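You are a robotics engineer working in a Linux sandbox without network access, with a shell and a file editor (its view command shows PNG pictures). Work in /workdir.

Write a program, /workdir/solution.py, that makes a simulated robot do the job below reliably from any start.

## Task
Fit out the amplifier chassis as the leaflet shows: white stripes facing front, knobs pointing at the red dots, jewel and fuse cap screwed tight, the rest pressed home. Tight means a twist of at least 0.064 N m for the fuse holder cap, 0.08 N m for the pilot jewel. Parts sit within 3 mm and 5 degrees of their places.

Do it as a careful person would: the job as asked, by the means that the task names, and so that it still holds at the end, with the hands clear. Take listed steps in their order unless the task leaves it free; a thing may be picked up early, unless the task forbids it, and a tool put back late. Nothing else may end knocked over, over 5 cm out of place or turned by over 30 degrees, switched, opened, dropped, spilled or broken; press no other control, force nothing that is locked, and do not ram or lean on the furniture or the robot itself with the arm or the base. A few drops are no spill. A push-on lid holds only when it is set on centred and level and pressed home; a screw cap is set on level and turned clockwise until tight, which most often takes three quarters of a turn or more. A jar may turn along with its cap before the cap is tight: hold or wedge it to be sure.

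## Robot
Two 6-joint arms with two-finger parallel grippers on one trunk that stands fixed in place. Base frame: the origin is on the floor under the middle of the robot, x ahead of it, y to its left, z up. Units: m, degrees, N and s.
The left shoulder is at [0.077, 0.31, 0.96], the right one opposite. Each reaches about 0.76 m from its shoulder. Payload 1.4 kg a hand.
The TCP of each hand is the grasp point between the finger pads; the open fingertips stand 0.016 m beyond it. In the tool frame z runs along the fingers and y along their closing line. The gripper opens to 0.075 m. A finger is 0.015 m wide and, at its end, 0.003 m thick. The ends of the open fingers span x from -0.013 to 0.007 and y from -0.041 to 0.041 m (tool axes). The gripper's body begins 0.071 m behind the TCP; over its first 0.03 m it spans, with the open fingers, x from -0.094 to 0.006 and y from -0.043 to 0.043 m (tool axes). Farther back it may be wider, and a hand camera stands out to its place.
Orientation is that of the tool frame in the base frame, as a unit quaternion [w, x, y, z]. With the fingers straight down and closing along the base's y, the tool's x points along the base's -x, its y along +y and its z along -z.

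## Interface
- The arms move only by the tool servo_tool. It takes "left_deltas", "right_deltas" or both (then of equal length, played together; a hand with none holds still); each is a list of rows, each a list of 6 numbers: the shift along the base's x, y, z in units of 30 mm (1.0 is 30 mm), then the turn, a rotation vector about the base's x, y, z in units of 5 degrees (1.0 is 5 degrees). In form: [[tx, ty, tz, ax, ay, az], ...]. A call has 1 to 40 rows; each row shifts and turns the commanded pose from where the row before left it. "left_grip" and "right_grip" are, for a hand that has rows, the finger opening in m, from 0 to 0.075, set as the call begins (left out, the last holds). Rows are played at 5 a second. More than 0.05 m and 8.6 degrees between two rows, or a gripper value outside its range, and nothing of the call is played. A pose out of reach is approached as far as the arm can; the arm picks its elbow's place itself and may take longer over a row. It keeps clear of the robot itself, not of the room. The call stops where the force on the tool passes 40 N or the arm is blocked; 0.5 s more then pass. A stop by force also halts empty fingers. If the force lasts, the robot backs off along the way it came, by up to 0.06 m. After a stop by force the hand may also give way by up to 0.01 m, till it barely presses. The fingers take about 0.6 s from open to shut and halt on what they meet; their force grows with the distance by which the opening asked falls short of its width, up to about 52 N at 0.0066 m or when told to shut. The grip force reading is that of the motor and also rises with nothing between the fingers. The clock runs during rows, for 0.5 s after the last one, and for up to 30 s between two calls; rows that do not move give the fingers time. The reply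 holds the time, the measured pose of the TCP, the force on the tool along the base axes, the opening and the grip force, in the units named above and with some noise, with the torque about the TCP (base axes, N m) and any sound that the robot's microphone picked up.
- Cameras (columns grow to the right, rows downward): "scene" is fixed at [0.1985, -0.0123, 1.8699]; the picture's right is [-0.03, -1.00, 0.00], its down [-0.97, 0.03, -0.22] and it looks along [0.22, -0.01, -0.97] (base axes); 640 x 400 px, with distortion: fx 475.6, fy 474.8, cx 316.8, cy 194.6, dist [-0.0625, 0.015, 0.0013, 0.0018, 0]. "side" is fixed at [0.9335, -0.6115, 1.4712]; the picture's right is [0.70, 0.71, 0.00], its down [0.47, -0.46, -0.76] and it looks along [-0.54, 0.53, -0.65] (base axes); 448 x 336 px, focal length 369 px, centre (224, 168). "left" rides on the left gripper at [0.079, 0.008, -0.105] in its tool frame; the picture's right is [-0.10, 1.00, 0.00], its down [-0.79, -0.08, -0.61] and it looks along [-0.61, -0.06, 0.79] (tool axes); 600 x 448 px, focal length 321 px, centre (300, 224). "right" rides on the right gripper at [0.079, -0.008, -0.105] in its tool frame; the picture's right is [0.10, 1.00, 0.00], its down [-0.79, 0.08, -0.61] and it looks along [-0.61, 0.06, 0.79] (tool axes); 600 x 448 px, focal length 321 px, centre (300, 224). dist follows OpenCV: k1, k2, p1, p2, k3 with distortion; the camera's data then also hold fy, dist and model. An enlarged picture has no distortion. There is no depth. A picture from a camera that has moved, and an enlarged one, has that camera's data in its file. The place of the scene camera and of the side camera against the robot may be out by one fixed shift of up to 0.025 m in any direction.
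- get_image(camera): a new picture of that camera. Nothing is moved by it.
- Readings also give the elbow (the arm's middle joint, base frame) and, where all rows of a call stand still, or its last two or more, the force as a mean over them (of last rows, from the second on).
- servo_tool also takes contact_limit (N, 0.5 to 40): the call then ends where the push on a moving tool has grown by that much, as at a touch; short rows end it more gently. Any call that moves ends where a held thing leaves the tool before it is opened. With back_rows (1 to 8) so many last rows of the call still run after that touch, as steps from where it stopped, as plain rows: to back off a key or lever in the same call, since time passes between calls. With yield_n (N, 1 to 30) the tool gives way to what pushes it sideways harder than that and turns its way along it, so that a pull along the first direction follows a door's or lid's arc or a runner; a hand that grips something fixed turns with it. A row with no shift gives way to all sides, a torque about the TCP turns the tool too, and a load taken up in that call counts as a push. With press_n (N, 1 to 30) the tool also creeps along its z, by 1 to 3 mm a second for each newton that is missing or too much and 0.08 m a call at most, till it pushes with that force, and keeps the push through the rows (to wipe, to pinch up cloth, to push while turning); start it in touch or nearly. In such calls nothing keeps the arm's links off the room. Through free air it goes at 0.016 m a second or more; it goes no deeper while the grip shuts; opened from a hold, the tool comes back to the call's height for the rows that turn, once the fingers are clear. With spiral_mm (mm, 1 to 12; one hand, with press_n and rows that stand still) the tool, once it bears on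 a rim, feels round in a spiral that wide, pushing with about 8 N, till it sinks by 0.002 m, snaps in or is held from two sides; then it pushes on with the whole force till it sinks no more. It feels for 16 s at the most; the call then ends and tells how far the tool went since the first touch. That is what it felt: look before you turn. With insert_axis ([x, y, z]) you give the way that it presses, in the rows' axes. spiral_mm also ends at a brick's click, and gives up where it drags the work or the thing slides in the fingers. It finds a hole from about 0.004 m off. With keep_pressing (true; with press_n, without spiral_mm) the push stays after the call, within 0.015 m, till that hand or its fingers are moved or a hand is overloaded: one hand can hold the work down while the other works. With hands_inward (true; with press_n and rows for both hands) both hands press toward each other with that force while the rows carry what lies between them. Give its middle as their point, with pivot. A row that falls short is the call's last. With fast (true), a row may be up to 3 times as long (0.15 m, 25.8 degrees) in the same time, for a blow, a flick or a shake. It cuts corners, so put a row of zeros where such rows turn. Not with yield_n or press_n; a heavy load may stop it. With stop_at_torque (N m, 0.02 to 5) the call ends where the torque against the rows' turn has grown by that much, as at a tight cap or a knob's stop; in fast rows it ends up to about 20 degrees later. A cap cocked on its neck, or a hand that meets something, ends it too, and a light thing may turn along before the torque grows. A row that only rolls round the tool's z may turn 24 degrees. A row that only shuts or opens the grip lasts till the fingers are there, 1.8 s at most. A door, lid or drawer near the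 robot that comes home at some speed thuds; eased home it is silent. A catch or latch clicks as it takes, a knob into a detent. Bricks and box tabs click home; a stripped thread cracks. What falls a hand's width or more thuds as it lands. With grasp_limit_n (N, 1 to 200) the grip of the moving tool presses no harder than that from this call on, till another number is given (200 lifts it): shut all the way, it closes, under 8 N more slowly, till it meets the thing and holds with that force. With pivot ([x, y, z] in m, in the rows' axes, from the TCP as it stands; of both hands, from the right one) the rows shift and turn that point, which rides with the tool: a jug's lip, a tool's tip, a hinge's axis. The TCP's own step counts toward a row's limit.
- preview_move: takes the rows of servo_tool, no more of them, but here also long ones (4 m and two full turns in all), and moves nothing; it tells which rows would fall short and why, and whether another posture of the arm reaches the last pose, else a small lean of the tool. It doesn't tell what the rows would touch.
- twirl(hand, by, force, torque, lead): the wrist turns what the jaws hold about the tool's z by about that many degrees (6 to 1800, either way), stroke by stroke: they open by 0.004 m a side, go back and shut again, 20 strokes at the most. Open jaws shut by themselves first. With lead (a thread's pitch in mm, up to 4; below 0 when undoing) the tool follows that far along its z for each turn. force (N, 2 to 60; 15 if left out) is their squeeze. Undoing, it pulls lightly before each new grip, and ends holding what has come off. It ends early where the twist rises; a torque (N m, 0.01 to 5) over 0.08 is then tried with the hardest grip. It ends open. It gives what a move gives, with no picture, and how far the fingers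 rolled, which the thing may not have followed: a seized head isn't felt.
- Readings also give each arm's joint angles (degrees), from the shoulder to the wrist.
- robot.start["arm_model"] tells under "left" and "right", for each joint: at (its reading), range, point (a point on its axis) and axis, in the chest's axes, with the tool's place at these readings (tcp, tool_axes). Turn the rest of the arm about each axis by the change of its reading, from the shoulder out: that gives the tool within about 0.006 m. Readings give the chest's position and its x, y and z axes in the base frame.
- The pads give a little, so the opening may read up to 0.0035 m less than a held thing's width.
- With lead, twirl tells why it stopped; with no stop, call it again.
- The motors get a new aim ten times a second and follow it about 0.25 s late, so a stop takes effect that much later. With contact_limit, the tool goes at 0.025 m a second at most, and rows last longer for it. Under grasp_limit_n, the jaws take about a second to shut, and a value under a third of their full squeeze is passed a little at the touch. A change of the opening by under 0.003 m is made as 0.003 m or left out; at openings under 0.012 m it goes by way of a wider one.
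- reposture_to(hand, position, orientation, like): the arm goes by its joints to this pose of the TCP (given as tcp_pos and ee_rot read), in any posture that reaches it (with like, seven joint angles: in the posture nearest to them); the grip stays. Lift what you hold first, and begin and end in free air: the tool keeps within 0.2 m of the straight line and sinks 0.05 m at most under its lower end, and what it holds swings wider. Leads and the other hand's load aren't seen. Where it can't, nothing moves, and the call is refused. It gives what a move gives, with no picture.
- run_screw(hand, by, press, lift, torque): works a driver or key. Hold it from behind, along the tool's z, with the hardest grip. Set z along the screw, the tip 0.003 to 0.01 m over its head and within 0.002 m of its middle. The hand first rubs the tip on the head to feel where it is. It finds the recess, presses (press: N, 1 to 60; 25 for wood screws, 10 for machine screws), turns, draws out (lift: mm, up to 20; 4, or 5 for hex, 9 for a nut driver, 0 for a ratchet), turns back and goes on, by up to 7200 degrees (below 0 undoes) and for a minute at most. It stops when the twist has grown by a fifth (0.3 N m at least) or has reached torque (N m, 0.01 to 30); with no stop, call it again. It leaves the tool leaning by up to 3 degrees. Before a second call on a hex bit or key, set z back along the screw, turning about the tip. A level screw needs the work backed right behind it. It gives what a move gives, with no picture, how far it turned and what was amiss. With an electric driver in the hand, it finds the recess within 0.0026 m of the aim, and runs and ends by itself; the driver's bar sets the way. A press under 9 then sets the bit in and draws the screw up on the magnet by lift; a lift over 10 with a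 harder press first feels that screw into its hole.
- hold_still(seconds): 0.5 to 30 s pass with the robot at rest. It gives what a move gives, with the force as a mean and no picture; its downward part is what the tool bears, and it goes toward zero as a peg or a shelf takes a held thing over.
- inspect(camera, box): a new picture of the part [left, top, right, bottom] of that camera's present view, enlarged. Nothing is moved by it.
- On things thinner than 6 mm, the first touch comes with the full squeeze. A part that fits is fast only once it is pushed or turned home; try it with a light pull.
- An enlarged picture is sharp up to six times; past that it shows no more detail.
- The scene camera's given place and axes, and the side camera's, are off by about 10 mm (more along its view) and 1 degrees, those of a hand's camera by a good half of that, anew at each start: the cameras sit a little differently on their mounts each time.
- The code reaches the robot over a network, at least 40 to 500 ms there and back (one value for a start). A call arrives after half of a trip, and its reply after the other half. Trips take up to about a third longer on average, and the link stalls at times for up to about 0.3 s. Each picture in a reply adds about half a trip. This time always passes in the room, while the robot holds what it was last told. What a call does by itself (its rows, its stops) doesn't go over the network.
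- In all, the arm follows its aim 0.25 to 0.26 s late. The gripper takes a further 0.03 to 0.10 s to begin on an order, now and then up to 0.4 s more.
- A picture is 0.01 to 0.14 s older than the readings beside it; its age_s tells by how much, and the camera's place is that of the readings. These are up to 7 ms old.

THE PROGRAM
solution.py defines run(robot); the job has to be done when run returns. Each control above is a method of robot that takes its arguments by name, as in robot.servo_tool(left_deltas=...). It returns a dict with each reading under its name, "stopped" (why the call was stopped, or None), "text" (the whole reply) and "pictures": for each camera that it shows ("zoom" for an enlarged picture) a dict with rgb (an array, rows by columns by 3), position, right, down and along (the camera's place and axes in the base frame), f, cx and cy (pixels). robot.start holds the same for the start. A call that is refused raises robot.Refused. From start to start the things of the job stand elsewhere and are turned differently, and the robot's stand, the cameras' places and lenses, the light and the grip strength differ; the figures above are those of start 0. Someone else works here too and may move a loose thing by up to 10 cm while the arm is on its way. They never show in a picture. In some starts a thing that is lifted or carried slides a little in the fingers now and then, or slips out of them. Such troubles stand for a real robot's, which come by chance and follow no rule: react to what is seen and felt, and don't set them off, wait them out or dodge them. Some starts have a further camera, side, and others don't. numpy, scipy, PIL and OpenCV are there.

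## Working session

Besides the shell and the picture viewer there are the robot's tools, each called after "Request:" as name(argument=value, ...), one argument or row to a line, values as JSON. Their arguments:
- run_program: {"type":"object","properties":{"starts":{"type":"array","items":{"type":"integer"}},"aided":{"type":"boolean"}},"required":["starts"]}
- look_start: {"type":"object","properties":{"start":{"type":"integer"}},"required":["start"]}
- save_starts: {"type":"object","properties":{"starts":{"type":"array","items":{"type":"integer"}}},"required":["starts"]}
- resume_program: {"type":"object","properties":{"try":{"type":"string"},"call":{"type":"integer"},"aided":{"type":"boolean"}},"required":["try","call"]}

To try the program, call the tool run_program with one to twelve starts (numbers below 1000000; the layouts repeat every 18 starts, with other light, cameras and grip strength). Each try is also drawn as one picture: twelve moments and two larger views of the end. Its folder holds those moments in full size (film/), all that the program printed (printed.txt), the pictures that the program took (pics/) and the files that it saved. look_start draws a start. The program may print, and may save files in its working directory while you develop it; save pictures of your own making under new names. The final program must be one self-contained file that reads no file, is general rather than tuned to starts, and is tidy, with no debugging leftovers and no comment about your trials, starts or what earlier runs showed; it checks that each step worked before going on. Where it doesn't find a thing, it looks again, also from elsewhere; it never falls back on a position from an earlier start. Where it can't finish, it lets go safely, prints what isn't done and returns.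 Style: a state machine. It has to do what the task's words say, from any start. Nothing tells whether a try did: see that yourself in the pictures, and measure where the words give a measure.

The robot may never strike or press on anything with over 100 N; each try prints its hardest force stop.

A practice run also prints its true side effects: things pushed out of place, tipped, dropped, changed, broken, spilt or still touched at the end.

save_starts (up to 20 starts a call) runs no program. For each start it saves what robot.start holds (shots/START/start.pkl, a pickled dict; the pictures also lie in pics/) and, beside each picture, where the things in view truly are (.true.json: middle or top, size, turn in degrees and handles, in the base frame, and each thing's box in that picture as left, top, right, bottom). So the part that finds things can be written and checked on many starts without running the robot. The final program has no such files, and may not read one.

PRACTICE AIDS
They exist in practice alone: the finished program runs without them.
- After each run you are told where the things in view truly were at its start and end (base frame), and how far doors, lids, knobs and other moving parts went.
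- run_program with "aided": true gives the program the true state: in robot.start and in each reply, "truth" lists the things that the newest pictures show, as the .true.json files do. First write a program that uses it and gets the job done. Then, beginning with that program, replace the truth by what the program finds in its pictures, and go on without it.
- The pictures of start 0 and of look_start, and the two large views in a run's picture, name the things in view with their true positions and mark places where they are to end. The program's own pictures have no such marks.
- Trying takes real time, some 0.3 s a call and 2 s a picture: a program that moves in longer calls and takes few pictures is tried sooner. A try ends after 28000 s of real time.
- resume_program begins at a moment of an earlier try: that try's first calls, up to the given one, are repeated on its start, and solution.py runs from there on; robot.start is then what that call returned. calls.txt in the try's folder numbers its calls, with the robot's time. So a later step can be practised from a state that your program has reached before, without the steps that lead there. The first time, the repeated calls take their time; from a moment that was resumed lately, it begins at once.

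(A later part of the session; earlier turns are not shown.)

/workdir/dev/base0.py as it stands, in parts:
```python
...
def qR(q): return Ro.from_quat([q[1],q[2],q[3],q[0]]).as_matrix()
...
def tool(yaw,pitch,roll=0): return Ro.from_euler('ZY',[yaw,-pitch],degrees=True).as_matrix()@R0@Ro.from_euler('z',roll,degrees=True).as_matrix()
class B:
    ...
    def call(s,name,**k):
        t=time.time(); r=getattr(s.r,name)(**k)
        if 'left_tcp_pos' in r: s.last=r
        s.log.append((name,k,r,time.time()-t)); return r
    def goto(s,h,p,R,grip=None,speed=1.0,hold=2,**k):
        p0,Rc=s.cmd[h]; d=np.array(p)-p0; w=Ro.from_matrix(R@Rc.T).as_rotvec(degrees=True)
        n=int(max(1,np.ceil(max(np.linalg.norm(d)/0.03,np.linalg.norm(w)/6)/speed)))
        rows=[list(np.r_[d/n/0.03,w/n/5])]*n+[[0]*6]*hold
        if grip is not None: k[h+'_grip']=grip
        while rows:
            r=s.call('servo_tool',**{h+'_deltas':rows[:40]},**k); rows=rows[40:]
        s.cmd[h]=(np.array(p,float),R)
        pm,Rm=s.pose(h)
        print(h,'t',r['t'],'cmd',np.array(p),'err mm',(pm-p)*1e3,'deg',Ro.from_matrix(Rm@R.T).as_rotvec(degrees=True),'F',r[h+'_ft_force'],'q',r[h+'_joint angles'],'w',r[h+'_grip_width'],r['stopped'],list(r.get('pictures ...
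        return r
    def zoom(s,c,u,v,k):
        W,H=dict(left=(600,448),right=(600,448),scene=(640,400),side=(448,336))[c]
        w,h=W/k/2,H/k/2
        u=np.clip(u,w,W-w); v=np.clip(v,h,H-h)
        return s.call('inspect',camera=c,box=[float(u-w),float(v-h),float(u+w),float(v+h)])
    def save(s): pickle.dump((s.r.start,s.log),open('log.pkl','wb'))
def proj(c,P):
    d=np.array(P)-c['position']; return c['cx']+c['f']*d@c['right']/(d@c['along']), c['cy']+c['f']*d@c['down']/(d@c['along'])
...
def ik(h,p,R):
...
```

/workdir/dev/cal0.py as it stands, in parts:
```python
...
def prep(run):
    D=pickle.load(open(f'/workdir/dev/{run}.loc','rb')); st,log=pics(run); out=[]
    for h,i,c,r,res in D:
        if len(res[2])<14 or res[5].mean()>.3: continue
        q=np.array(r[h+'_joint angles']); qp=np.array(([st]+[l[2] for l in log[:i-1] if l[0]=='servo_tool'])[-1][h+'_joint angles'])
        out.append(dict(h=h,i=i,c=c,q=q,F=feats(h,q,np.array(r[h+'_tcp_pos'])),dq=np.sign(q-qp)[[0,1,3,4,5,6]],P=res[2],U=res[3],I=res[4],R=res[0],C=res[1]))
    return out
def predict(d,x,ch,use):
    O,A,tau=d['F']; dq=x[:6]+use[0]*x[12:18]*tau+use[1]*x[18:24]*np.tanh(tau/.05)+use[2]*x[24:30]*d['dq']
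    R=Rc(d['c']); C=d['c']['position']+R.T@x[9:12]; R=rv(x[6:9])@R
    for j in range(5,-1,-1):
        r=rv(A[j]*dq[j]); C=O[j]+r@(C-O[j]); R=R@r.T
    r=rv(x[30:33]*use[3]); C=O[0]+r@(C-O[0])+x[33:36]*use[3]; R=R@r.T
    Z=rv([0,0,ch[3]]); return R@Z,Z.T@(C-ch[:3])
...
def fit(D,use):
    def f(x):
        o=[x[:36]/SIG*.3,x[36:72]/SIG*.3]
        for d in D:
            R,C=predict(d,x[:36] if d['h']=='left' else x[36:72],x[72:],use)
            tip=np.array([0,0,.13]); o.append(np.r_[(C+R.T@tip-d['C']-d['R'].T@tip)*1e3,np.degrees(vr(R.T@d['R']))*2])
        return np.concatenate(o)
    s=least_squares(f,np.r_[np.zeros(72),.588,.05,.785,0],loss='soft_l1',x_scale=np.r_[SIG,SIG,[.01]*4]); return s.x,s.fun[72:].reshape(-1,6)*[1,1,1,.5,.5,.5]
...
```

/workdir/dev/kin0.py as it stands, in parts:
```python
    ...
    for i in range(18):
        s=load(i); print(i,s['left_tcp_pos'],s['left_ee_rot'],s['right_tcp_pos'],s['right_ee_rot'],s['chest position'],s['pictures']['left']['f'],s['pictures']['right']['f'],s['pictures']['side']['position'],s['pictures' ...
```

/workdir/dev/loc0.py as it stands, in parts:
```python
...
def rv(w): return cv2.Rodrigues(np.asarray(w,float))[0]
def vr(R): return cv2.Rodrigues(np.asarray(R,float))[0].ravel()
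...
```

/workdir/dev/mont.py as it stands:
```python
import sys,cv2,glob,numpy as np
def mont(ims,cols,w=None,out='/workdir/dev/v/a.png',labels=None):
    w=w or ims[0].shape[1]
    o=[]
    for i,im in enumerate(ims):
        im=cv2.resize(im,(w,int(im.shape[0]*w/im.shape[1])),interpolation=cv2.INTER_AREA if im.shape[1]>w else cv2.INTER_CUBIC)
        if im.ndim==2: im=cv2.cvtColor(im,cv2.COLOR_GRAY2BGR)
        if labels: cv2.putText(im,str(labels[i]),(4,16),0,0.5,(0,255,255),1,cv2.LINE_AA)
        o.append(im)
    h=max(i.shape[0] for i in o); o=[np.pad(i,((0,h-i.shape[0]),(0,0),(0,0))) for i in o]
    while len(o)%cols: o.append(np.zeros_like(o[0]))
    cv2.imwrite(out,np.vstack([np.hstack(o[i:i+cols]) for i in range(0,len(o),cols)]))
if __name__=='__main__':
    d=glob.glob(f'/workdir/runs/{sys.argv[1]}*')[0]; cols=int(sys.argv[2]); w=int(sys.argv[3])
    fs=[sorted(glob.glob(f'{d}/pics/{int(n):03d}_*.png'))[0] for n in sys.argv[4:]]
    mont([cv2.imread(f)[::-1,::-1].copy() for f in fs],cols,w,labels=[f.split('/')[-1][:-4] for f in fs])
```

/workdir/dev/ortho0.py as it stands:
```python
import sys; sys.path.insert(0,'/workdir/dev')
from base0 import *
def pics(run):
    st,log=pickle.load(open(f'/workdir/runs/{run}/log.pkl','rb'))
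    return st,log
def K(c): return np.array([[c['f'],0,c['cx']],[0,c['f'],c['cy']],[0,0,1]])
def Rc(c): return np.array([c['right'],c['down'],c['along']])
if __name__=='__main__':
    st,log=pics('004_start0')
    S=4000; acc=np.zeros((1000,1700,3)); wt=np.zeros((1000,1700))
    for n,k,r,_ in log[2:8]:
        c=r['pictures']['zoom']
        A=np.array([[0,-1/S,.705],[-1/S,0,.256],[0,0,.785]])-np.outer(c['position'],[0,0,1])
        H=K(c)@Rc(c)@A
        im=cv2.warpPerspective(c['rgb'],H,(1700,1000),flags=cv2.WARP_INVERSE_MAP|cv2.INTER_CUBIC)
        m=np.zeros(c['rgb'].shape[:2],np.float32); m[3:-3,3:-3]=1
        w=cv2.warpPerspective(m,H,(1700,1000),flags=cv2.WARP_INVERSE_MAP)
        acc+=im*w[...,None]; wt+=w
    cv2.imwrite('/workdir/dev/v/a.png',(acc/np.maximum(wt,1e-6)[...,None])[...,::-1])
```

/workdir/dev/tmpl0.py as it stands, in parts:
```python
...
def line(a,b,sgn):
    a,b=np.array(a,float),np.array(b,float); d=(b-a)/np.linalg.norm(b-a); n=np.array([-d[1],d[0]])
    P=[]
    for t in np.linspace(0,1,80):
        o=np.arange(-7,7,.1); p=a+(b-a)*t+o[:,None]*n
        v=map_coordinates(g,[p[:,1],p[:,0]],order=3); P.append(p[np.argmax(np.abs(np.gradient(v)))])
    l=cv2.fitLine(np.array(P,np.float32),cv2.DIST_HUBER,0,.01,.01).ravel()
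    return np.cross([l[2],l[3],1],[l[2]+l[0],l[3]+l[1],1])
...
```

```bash
cd /workdir; cat > dev/cal2.py <<'E'
import sys; sys.path.insert(0,'/workdir/dev')
from cal0 import *
NAMES=dict(off=(6,.03),mr=(3,.01),mt=(3,.004),k=(6,.005),play=(6,.003),dirn=(6,.003),br=(3,.01),bt=(3,.004),len=(4,.002),gain=(6,.01),s1=(6,.003),c1=(6,.003),tilt=(12,.003))
IDX={};k=0
for n,(m,s) in NAMES.items(): IDX[n]=slice(k,k+m); k+=m
NP=k; SG_=np.concatenate([[s]*m for m,s in NAMES.values()])
def jac(d):
    O,A,tau=d['F']; R=Rc(d['c']); tip=d['c']['position']+R.T@[0,0,.13]; J=np.zeros((6,NP))
    Jq=np.r_[np.cross(A,tip-O).T,A.T]; q=np.radians(d['q'][[0,1,3,4,5,6]]-[0,20,90,40,90,0])
    for n,v in dict(off=1,k=tau,play=np.tanh(tau/.05),dirn=d['dq'],gain=q,s1=np.sin(2*q),c1=np.cos(2*q)).items(): J[:,IDX[n]]=Jq*v
    J[:,IDX['mr']]=np.r_[np.cross(-R,tip-d['c']['position']).T,-R.T]; J[:3,IDX['mt']]=R.T
    J[:,IDX['br']]=np.r_[np.cross(np.eye(3),tip-O[0]).T,np.eye(3)]; J[:3,IDX['bt']]=np.eye(3)
    u=lambda v:v/np.linalg.norm(v)
    J[:3,IDX['len']]=np.array([u(O[2]-O[1]),u(O[3]-O[2]),u(O[4]-O[3]),A[1]]).T
    T=[]
    for j,(o,v) in enumerate(((O[1],np.array([0,0,1.])),(O[2],u(O[2]-O[1])),(O[3],u(O[3]-O[2])),(O[4],u(O[4]-O[3])),(O[4],A[5]),(O[4],A[4]))):
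        for a in (v,u(np.cross(v,A[min(j+1,5)] if j!=4 else A[4])+1e-9)): T.append(np.r_[np.cross(a,tip-o),a])
    J[:,IDX['tilt']]=np.array(T).T
    return J
def fit2(D,names,x0,ch0,fixch=False):
    Js=[jac(d) for d in D]; b=[];M=[]
    for d,J in zip(D,Js):
        xx=x0[:36] if d['h']=='left' else x0[36:72]
        R,C=predict(d,xx,ch0,[0,0,0,0]); Z=rv([0,0,ch0[3]]); t=np.array([0,0,.13])
        e=np.r_[Z@(d['C']+d['R'].T@t-C-R.T@t),Z@vr(d['R'].T@R)]
        row=np.zeros((6,2*NP+4)); o=0 if d['h']=='left' else NP; row[:,o:o+NP]=J; row[:3,-4:-1]=-np.eye(3); row[:,-1]=-np.r_[np.cross([0,0,1],Z@(C+R.T@t)),0,0,1]
        w=np.array([1/.0002]*3+[1/np.radians(.04)]*3); M.append(row*w[:,None]); b.append(e*w)
    M=np.vstack(M); b=np.concatenate(b); sig=np.zeros(NP)+1e-9
    for n in names: sig[IDX[n]]=SG_[IDX[n]]
    sig=np.r_[sig,sig,[1e-9 if fixch else .05]*4]; x=sig*np.linalg.solve((M*sig).T@(M*sig)+np.eye(len(sig)),(M*sig).T@b)
    e=(b-M@x).reshape(-1,6)*[.2,.2,.2,.04,.04,.04]
    for o,oo in((0,0),(NP,36)): x[o:o+12]+=x0[oo:oo+12]
    return x,e
if __name__=='__main__':
  for run in sys.argv[1:]:
    D=prep(run); x0,e=fit(D,[0,0,0,0]); print(run)
    base=['off','mr','mt','k','dirn','play']
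    for ex in ([],['br'],['bt'],['len'],['gain'],['tilt'],['br','bt'],['br','bt','len'],['br','bt','gain'],['br','bt','tilt'],['br','bt','len','gain','tilt','s1','c1']):
        x,e=fit2(D,base+ex,x0,x0[72:]); print(ex,np.sqrt((e**2).mean(0)).round(3),x[-4:]+x0[72:])
    for o in(0,NP):
        for n in NAMES: print('  ',n,(x[o:][IDX[n]]*(1e3 if n in('mt','bt','len') else 57.3)).round(2),end=';')
        print()
E
python3 dev/cal2.py 004_start0 004_start4
```

```text
004_start0
[] [0.785 0.666 0.919 0.107 0.11  0.107] [ 0.5852  0.0419  0.8022 -0.0222]
['br'] [0.794 0.641 0.488 0.084 0.11  0.079] [ 0.5848  0.042   0.8025 -0.0231]
['bt'] [0.408 0.491 0.91  0.097 0.068 0.099] [ 0.5849  0.0529  0.7997 -0.0008]
['len'] [0.784 0.574 0.931 0.097 0.076 0.1  ] [ 0.5847  0.0404  0.8013 -0.0248]
['gain'] [0.681 0.657 0.924 0.105 0.109 0.099] [ 0.5842  0.0427  0.8032 -0.021 ]
['tilt'] [0.764 0.509 0.895 0.102 0.079 0.075] [ 0.5852  0.0404  0.8007 -0.0249]
['br', 'bt'] [0.31  0.383 0.286 0.04  0.045 0.056] [ 0.5853  0.0446  0.7993 -0.0176]
['br', 'bt', 'len'] [0.307 0.376 0.284 0.042 0.043 0.055] [ 0.5858  0.0401  0.7992 -0.0267]
['br', 'bt', 'gain'] [0.301 0.381 0.289 0.04  0.042 0.055] [ 0.5849  0.0483  0.7992 -0.0104]
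['br', 'bt', 'tilt'] [0.31  0.374 0.282 0.039 0.043 0.053] [ 0.5857  0.0397  0.7992 -0.0273]
['br', 'bt', 'len', 'gain', 'tilt', 's1', 'c1'] [0.295 0.356 0.278 0.037 0.039 0.051] [ 0.585   0.0426  0.7985 -0.0212]
   off [ 1.07 -0.39 -0.2  -1.33  0.12  2.03];   mr [ 0.07 -0.14 -0.18];   mt [-2.73  3.48  3.12];   k [ 0.    0.1   0.01  0.27 -0.08  0.02];   play [ 0.   -0.   -0.    0.05  0.03  0.15];   dirn [-0.11 -0.01 -0.   -0.01 -0.03 -0.01];   br [-0.05 -0.52 -0.04];   bt [-1.34  4.86  0.06];   len [-0.15 -0.07 -0.04  0.66];   gain [ 0.41 -0.09  0.04  0.05 -0.22 -0.  ];   s1 [-0.16 -0.15  0.01  0.01 -0.11  0.  ];   c1 [ 0.15  0.06 -0.04 -0.01 -0.02 -0.  ];   tilt [-0.01 -0.07  0.02  0.08  0.01  0.01 -0.02 -0.    0.    0.   -0.   -0.  ];
   off [-1.83 -0.14  0.29  1.64 -3.34  2.28];   mr [ 0.41  0.24 -0.74];   mt [-3.35 -1.    0.41];   k [0.   0.05 0.06 0.38 0.34 0.03];   play [ 0.   -0.   -0.   -0.    0.11  0.21];   dirn [-0.08 -0.01 -0.    0.   -0.03 -0.02];   br [-0.3  -0.87  0.05];   bt [ 1.35 -4.86 -0.05];   len [-0.9  -0.67  0.18 -0.15];   gain [ 0.32  0.32  0.19 -0.01 -0.03  0.03];   s1 [-0.1  -0.05  0.02  0.11  0.03 -0.  ];   c1 [ 0.03  0.09 -0.04 -0.02  0.05 -0.01];   tilt [ 0.    0.1   0.   -0.06  0.12  0.01  0.01 -0.02  0.01  0.02 -0.   -0.02];
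004_start4
[] [0.402 0.497 0.874 0.101 0.08  0.087] [ 0.5883  0.0476  0.7971 -0.0061]
['br'] [0.322 0.353 0.318 0.038 0.051 0.056] [ 0.5876  0.0474  0.7977 -0.0065]
['bt'] [0.361 0.455 0.835 0.092 0.063 0.085] [ 0.5899  0.0269  0.7985 -0.0454]
['len'] [0.373 0.468 0.851 0.092 0.059 0.085] [ 0.588   0.0486  0.7977 -0.0057]
['gain'] [0.364 0.493 0.863 0.099 0.08  0.09 ] [ 0.5887  0.0479  0.7972 -0.0057]
['tilt'] [0.37  0.406 0.859 0.09  0.059 0.057] [ 0.5879  0.0472  0.7976 -0.0073]
['br', 'bt'] [0.277 0.341 0.309 0.037 0.045 0.055] [ 0.5885  0.0371  0.7981 -0.0264]
['br', 'bt', 'len'] [0.266 0.344 0.31  0.038 0.043 0.055] [ 0.588   0.0437  0.798  -0.0145]
['br', 'bt', 'gain'] [0.271 0.343 0.303 0.036 0.043 0.054] [ 0.5884  0.0375  0.7981 -0.0255]
['br', 'bt', 'tilt'] [0.269 0.341 0.303 0.036 0.04  0.053] [ 0.5879  0.0441  0.798  -0.0134]
['br', 'bt', 'len', 'gain', 'tilt', 's1', 'c1'] [0.251 0.335 0.295 0.036 0.038 0.051] [ 0.5875  0.0455  0.7981 -0.0109]
   off [ 0.41 -0.35  0.09 -0.94 -0.16 -1.57];   mr [-0.26 -0.58 -0.37];   mt [ 0.05  0.61 -8.49];   k [ 0.    0.07 -0.02  0.31  0.    0.01];   play [ 0.   -0.    0.    0.07  0.04  0.08];   dirn [-0.1  -0.    0.01 -0.01 -0.03 -0.02];   br [ 0.13 -0.56 -0.  ];   bt [ 1.7  -0.89 -1.05];   len [ 0.   -0.44  0.13  0.42];   gain [ 0.13 -0.02  0.08  0.28 -0.24 -0.01];   s1 [ 0.02 -0.07  0.   -0.11 -0.05  0.  ];   c1 [ 0.09  0.05 -0.01 -0.02  0.   -0.  ];   tilt [-0.   -0.07 -0.03  0.01 -0.08 -0.07  0.03 -0.01 -0.    0.01 -0.   -0.01];
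   off [-1.32 -0.03  0.54 -0.52 -2.78 -3.11];   mr [ 0.15 -1.01  0.48];   mt [-1.21  0.95 -7.06];   k [ 0.    0.08 -0.07  0.4   0.48  0.01];   play [ 0.   -0.01  0.01 -0.    0.07  0.1 ];   dirn [-0.09 -0.01  0.    0.   -0.03 -0.02];   br [-0.19 -0.8  -0.05];   bt [-1.7   0.9   1.05];   len [ 0.29 -0.16  0.07 -0.49];   gain [ 0.37 -0.24 -0.    0.1   0.05  0.02];   s1 [-0.15 -0.03  0.   -0.02 -0.09  0.  ];   c1 [ 0.12  0.06 -0.02 -0.01  0.03  0.01];   tilt [-0.    0.05  0.01 -0.02  0.06 -0.03  0.08 -0.08  0.    0.03 -0.   -0.03];
```

```bash
cd /workdir
sed -i "s/        print(h,'t',r\['t'\]/        if 0: print(h,'t',r['t']/" dev/base0.py
cat dev/base0.py > solution.py; cat >> solution.py <<'E'
def run(robot):
    b=B(robot); c=robot.start['pictures']['scene']
    b.goto('right',[0.25,-0.48,1.0],tool(0,0))
    r=b.zoom('scene',*proj(c,[.58,.05,.79]),4); print(r['truth'])
    r=b.zoom('scene',*proj(c,[.47,-.25,.76]),6); print([t['name'] for t in r['truth']['things']] if isinstance(r['truth'],dict) else r['truth'][-3:])
    for roll,grip in((0,.075),(0,0),(90,.075),(-90,.075)):
        b.goto('left',[.50,.05,1.0],tool(-25,90,roll),grip=grip,hold=4)
        b.zoom('scene',*proj(c,[.43,.08,1.0]),3); b.call('get_image',camera='left')
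    for roll,grip in((0,.075),(0,0.03),(0,0),(60,.075),(-80,.075)):
        b.goto('left',[.36,.08,.97],tool(-90,60,roll),grip=grip,hold=4)
        b.goto('right',[.40,-.10,.98],tool(80,50),hold=2); b.call('get_image',camera='right');b.call('get_image',camera='left')
    b.save()
E
```

```text
(no output)
```

Request:
run_program(
  starts=[0],
  aided=true,
)

```text
start 0: the program ran to its end; ended at 49 s after 35 calls; force stops 0; side effects: none; picture: runs/005_start0/film.png
truly, at the start (base frame, m): mains fuse middle [0.463, -0.195, 0.761], turned -90.0 degrees; rectifier tube middle [0.415, 0.473, 0.758], turned -171.0 degrees; power tube middle [0.681, 0.33, 0.755], turned -14.0 degrees; power tube middle [0.503, 0.31, 0.791], turned -90.0 degrees; preamp tube middle [0.413, 0.415, 0.779], turned -90.0 degrees; preamp tube middle [0.339, 0.452, 0.75], turned 62.0 degrees; preamp tube middle [0.636, 0.457, 0.75], turned 100.0 degrees; tube shield middle [0.597, -0.23, 0.77], turned -65.0 degrees; tube shield middle [0.695, -0.286, 0.754], turned 127.0 degrees; tube shield middle [0.472, -0.409, 0.754], turned 22.0 degrees; can capacitor middle [0.503, 0.4, 0.786], turned -90.0 degrees; pilot bulb middle [0.463, -0.275, 0.76], turned -90.0 degrees; fuse holder cap middle [0.388, -0.233, 0.766], turned 76.0 degrees; pilot jewel middle [0.403, -0.3, 0.772], turned -90.0 degrees; pointer knob middle [0.525, -0.195, 0.765], turned -90.0 degrees; pointer knob middle [0.525, -0.255, 0.765], turned -90.0 degrees
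truly, at the end (base frame, m): mains fuse middle [0.463, -0.195, 0.761], turned -90.0 degrees; rectifier tube middle [0.415, 0.473, 0.758], turned -171.0 degrees; power tube middle [0.681, 0.33, 0.755], turned -14.0 degrees; power tube middle [0.503, 0.31, 0.791], turned -90.0 degrees; preamp tube middle [0.413, 0.415, 0.779], turned -90.0 degrees; preamp tube middle [0.339, 0.452, 0.75], turned 62.0 degrees; preamp tube middle [0.636, 0.457, 0.75], turned 100.0 degrees; tube shield middle [0.597, -0.23, 0.77], turned -65.0 degrees; tube shield middle [0.695, -0.286, 0.754], turned 127.0 degrees; tube shield middle [0.472, -0.409, 0.754], turned 22.0 degrees; can capacitor middle [0.503, 0.4, 0.786], turned -90.0 degrees; pilot bulb middle [0.463, -0.275, 0.76], turned -90.0 degrees; fuse holder cap middle [0.388, -0.233, 0.766], turned 76.0 degrees; pilot jewel middle [0.403, -0.3, 0.772], turned -90.0 degrees; pointer knob middle [0.525, -0.195, 0.765], turned -90.0 degrees; pointer knob middle [0.525, -0.255, 0.765], turned -90.0 degrees
1.0, 'tilt': 90, 'foot_top_z': [0.74, 0.777]}, {'name': 'power tube', 'centre': [0.681, 0.33, 0.755], 'size': [0.032, 0.032, 0.089], 'yaw': -14.0, 'tilt': 92, 'foot_top_z': [0.734, 0.776]}, {'name': 'power tube', 'centre': [0.503, 0.31, 0.791], 'size': [0.032, 0.032, 0.089], 'yaw': -90.0, 'tilt': 0, 'foot_top_z': [0.746, 0.835]}, {'name': 'preamp tube', 'centre': [0.413, 0.415, 0.779], 'size': [0.021, 0.021, 0.057], 'yaw': -90.0, 'tilt': 0, 'foot_top_z': [0.751, 0.808]}, {'name': 'preamp tube', 'centre': [0.339, 0.452, 0.75], 'size': [0.021, 0.021, 0.057], 'yaw': 62.0, 'tilt': 90, 'foot_top_z': [0.74, 0.761]}, {'name': 'preamp tube', 'centre': [0.636, 0.457, 0.75], 'size': [0.021, 0.021, 0.057], 'yaw': 100.0, 'tilt': 90, 'foot_top_z':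 [0.74, 0.761]}, {'name': 'tube shield', 'centre': [0.597, -0.23, 0.77], 'size': [0.027, 0.027, 0.062], 'yaw': -65.0, 'tilt': 90, 'foot_top_z': [0.751, 0.789]}, {'name': 'tube shield', 'centre': [0.695, -0.286, 0.754], 'size': [0.027, 0.027, 0.062], 'yaw': 127.0, 'tilt': 90, 'foot_top_z': [0.734, 0.773]}, {'name': 'tube shield', 'centre': [0.472, -0.409, 0.754], 'size': [0.027, 0.027, 0.062], 'yaw': 22.0, 'tilt': 90, 'foot_top_z': [0.734, 0.773]}, {'name': 'can capacitor', 'centre': [0.503, 0.4, 0.786], 'size': [0.035, 0.035, 0.08], 'yaw': -90.0, 'tilt': 0, 'foot_top_z': [0.746, 0.826]}, {'name': 'pilot bulb', 'centre': [0.463, -0.275, 0.76], 'size': [0.012, 0.012, 0.026], 'yaw': -90.0, 'tilt': 0, 'foot_top_z': [0.747, 0.773]}, {'name': 'fuse holder cap', 'centre': [0.388, -0.233, 0.766], 'size': [0.019, 0.019, 0.02], 'yaw': 76.0, 'tilt': 0, 'foot_top_z': [0.756, 0.776]}, {'name': 'pilot jewel', 'centre': [0.403, -0.3, 0.772], 'size': [0.024, 0.024, 0.032], 'yaw': -90.0, 'tilt': 0, 'foot_top_z': [0.756, 0.788]}, {'name': 'pointer knob', 'centre': [0.525, -0.195, 0.765], 'size': [0.021, 0.033, 0.018], 'yaw': -90.0, 'tilt': 0, 'foot_top_z': [0.756, 0.774]}, {'name': 'pointer knob', 'centre': [0.525, -0.255, 0.765], 'size': [0.021, 0.033, 0.018], 'yaw': -90.0, 'tilt': 0, 'foot_top_z': [0.756, 0.774]}]
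[{'name': 'pilot jewel', 'centre': [0.403, -0.3, 0.772], 'size': [0.024, 0.024, 0.032], 'yaw': -90.0, 'tilt': 0, 'foot_top_z': [0.756, 0.788]}, {'name': 'pointer knob', 'centre': [0.525, -0.195, 0.765], 'size': [0.021, 0.033, 0.018], 'yaw': -90.0, 'tilt': 0, 'foot_top_z': [0.756, 0.774]}, {'name': 'pointer knob', 'centre': [0.525, -0.255, 0.765], 'size': [0.021, 0.033, 0.018], 'yaw': -90.0, 'tilt': 0, 'foot_top_z': [0.756, 0.774]}]
```

```bash
cd /workdir; cat > /tmp/a.py <<'E'
import sys; sys.path.insert(0,'/workdir/dev')
from ortho0 import *
from mont import mont
st,log=pics('005_start0'); ims=[]
def rect(c,p,R,ax,S=2500,org=(-.11,-.26),size=(620,760)):
    A=np.c_[R[:,ax]/S,R[:,2]/S,p+R[:,ax]*org[0]+R[:,2]*org[1]-c['position']]
    im=cv2.warpPerspective(c['rgb'],K(c)@Rc(c)@A,size,flags=cv2.WARP_INVERSE_MAP|cv2.INTER_CUBIC)
    im=(255*(im/255.)**.55).astype(np.uint8)[...,::-1].copy()
    for t in np.arange(-.26,.15,.02):
        u=int((t-org[0])*S); v=int((t-org[1])*S)
        cv2.line(im,(u,0),(u,12),(0,255,255)); cv2.line(im,(0,v),(12,v),(0,255,255))
        cv2.putText(im,str(round(t*1000)),(u-12,26),0,.4,(0,255,255)); cv2.putText(im,str(round(t*1000)),(14,v+4),0,.4,(0,255,255))
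    cv2.circle(im,(int(-org[0]*S),int(-org[1]*S)),3,(0,0,255),-1)
    return im
k=0
for i,(n,kw,r,_) in enumerate(log):
    if n=='inspect' and i>2:
        p=np.array(log[i-1][2]['left_tcp_pos']);R=qR(log[i-1][2]['left_ee_rot']); print(log[i-1][2]['stopped'],p)
        if k!=1: ims.append(rect(r['pictures']['zoom'],p,R,1 if k<2 else 0))
        k+=1
mont(ims,3)
ims=[(255*(r['pictures']['right']['rgb'][::-1,::-1,::-1]/255.)**.6).astype(np.uint8) for n,kw,r,_ in log if n=='get_image' and kw['camera']=='right']
ims.append([r['pictures']['left']['rgb'][::-1,::-1,::-1].copy() for n,kw,r,_ in log if n=='get_image' and kw['camera']=='left'][6])
mont(ims,3,out='/workdir/dev/v/b.png')
E
python3 /tmp/a.py
```

```text
None [0.4982 0.0503 1.0006]
None [0.4987 0.0499 1.0002]
None [0.4995 0.0493 1.0023]
None [0.4988 0.0489 1.0017]
```

View /workdir/dev/v/a.png

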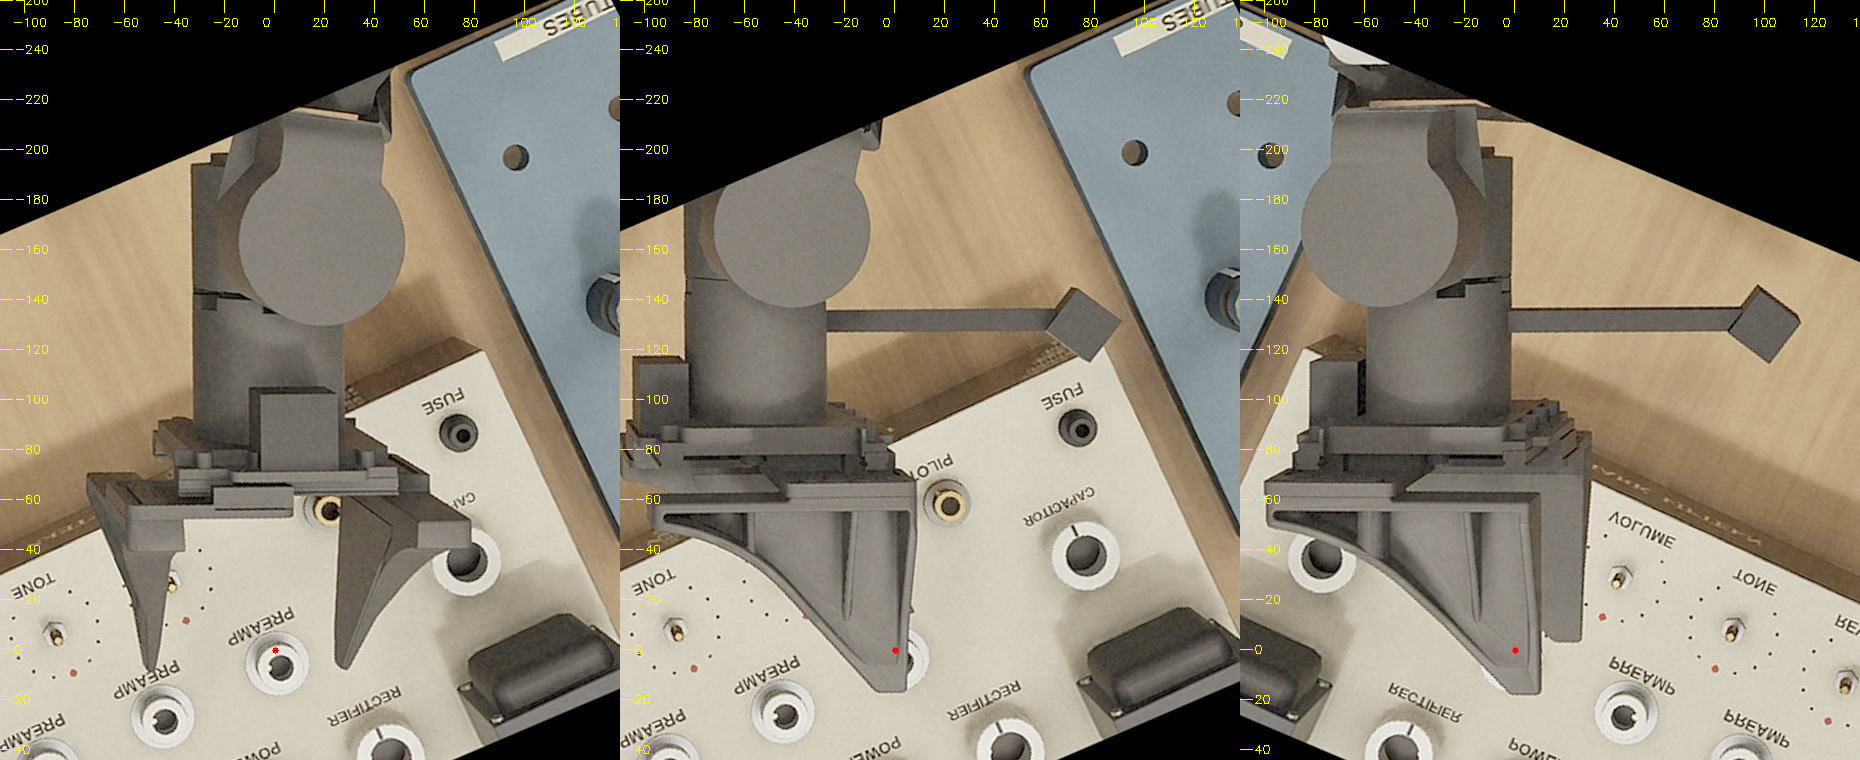

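View /workdir/dev/v/b.png

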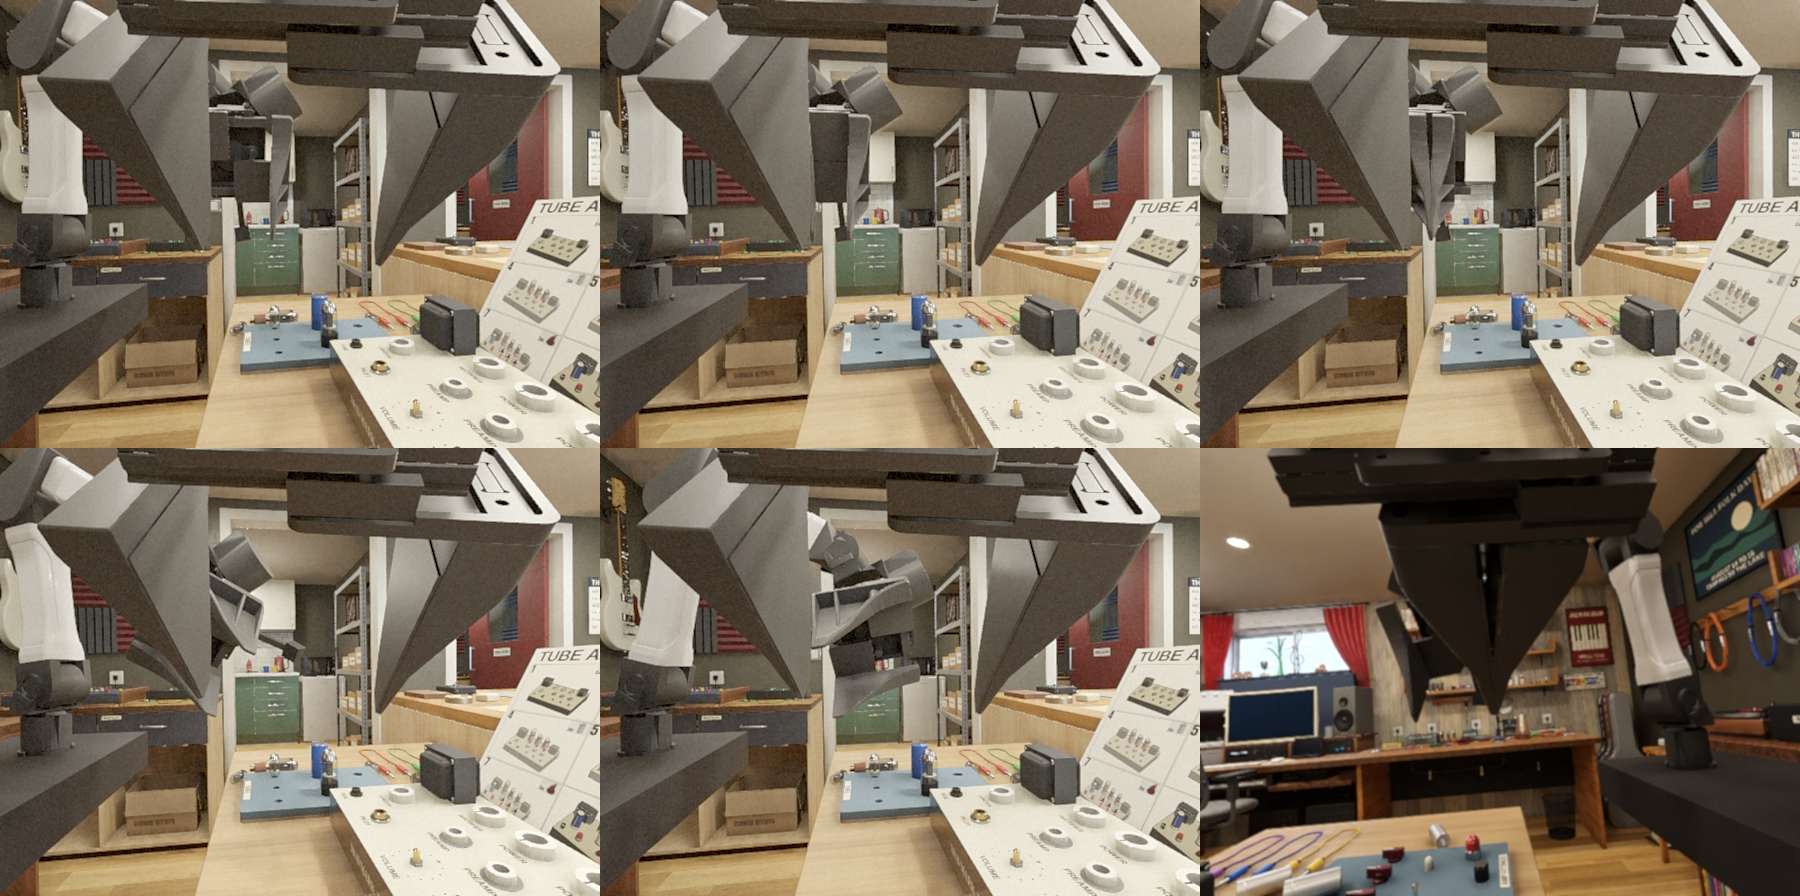

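```bash
cd /workdir; cat > /tmp/a.py <<'E'
import sys; sys.path.insert(0,'/workdir/dev')
from cal2 import *
# nominal kinematics check + nominal mount
E=[];M={'left':[],'right':[]}
for run in('004_start0','004_start4'):
    st,log=pics(run)
    for i,(n,k,r,_) in enumerate(log):
        if n=='get_image':
            h=k['camera'];c=r['pictures'][h];r=log[i-1][2]
            p=np.array(r[h+'_tcp_pos']);R=qR(r[h+'_ee_rot'])
            E.append((ik(h,p,R)-r[h+'_joint angles'])); M[h].append(np.r_[R.T@(c['position']-p),(Rc(c)@R).ravel()])
print(np.mean(E,0),np.std(E,0))
for h in M: print(h,np.round(np.mean(M[h],0),5).tolist(),np.std(M[h],0)[:4])
# fingertips back-projected with the fitted mounts
for run in('004_start0','004_start4'):
    D=prep(run); x0,e=fit(D,[0,0,0,0]); x,e=fit2(D,['off','mr','mt','k','dirn','play','br','bt'],x0,x0[72:])
    for h,o in(('left',0),('right',NP)):
        ims=np.array([d['c']['rgb'][...,1] for d in D if d['h']==h]).astype(np.float32); g=np.percentile(ims,80,axis=0)
        m=np.mean(M[h],0); Rm=m[3:].reshape(3,3); C=m[:3]+Rm.T@x[o+9:o+12]; Rm=rv(x[o+6:o+9])@Rm
        big=cv2.resize(g,None,fx=4,fy=4,interpolation=cv2.INTER_CUBIC)<100; o_=[]
        for sy in(-1,1):
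            u,v=prj(D[0]['c'],Rm,C,np.array([[.005,sy*.039,.016]]))[0]
            win=big[int(v*4)-60:int(v*4)+60,int(u*4)-60:int(u*4)+60]; r0=np.argmax(win.sum(1)>6); uu=np.nonzero(win[r0+4])[0].mean()
            uu=(uu+int(u*4)-60+.5)/4-.5; vv=(r0+int(v*4)-60+.5)/4-.5
            d=Rm.T@[(uu-300)/321,(vv-224)/321,1]; o_.append((C+d*(.006-C[0])/d[0])*1e3)
        print(run,h,np.round(o_,1).tolist())
E
python3 /tmp/a.py
```

```text
[-0.0045 -0.0031  0.      0.0022  0.001  -0.0033 -0.004 ] [0.0415 0.0655 0.     0.1168 0.1022 0.0589 0.0624]
left [0.0792, 0.00773, -0.10497, -0.09712, 0.99528, -0.00053, -0.78707, -0.07714, -0.61203, -0.60918, -0.05903, 0.79083] [0.0004 0.0004 0.0002 0.001 ]
right [0.07941, -0.00789, -0.10452, 0.09789, 0.9952, -0.00042, -0.78679, 0.07713, -0.6124, -0.60942, 0.06027, 0.79056] [0.0007 0.0006 0.0005 0.001 ]
004_start0 left [[6.0, -38.6, 13.9], [6.0, 39.3, 13.2]]
004_start0 right [[6.0, -38.9, 16.1], [6.0, 39.2, 13.9]]
004_start4 left [[6.0, -38.5, 13.7], [6.0, 39.4, 13.7]]
004_start4 right [[6.0, -39.7, 13.9], [6.0, 38.6, 15.8]]
```

```bash
cd /workdir; for r in 004_start0 004_start4; do stat -c '%y %n' runs/$r/solution.py runs/$r/pics/000_left.png runs/$r/log.pkl runs/$r/film.png; done; du -sh runs/*; df -h /workdir /tmp | cat
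```

```text
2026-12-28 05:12:26.162821190 +0000 runs/004_start0/solution.py
1970-01-01 00:00:00.000000000 +0000 runs/004_start0/pics/000_left.png
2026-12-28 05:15:16.899019246 +0000 runs/004_start0/log.pkl
1970-01-01 00:00:00.000000000 +0000 runs/004_start0/film.png
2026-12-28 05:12:25.800413251 +0000 runs/004_start4/solution.py
1970-01-01 00:00:00.000000000 +0000 runs/004_start4/pics/000_left.png
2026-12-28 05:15:24.959019586 +0000 runs/004_start4/log.pkl
1970-01-01 00:00:00.000000000 +0000 runs/004_start4/film.png
7.7M	runs/002_start0
38M	runs/003_start0
131M	runs/004_start0
137M	runs/004_start4
32M	runs/005_start0
Filesystem      Size  Used Avail Use% Mounted on
/dev/vda        252G  2.0G   80G   3% /
/dev/vda        252G  2.0G   80G   3% /
```

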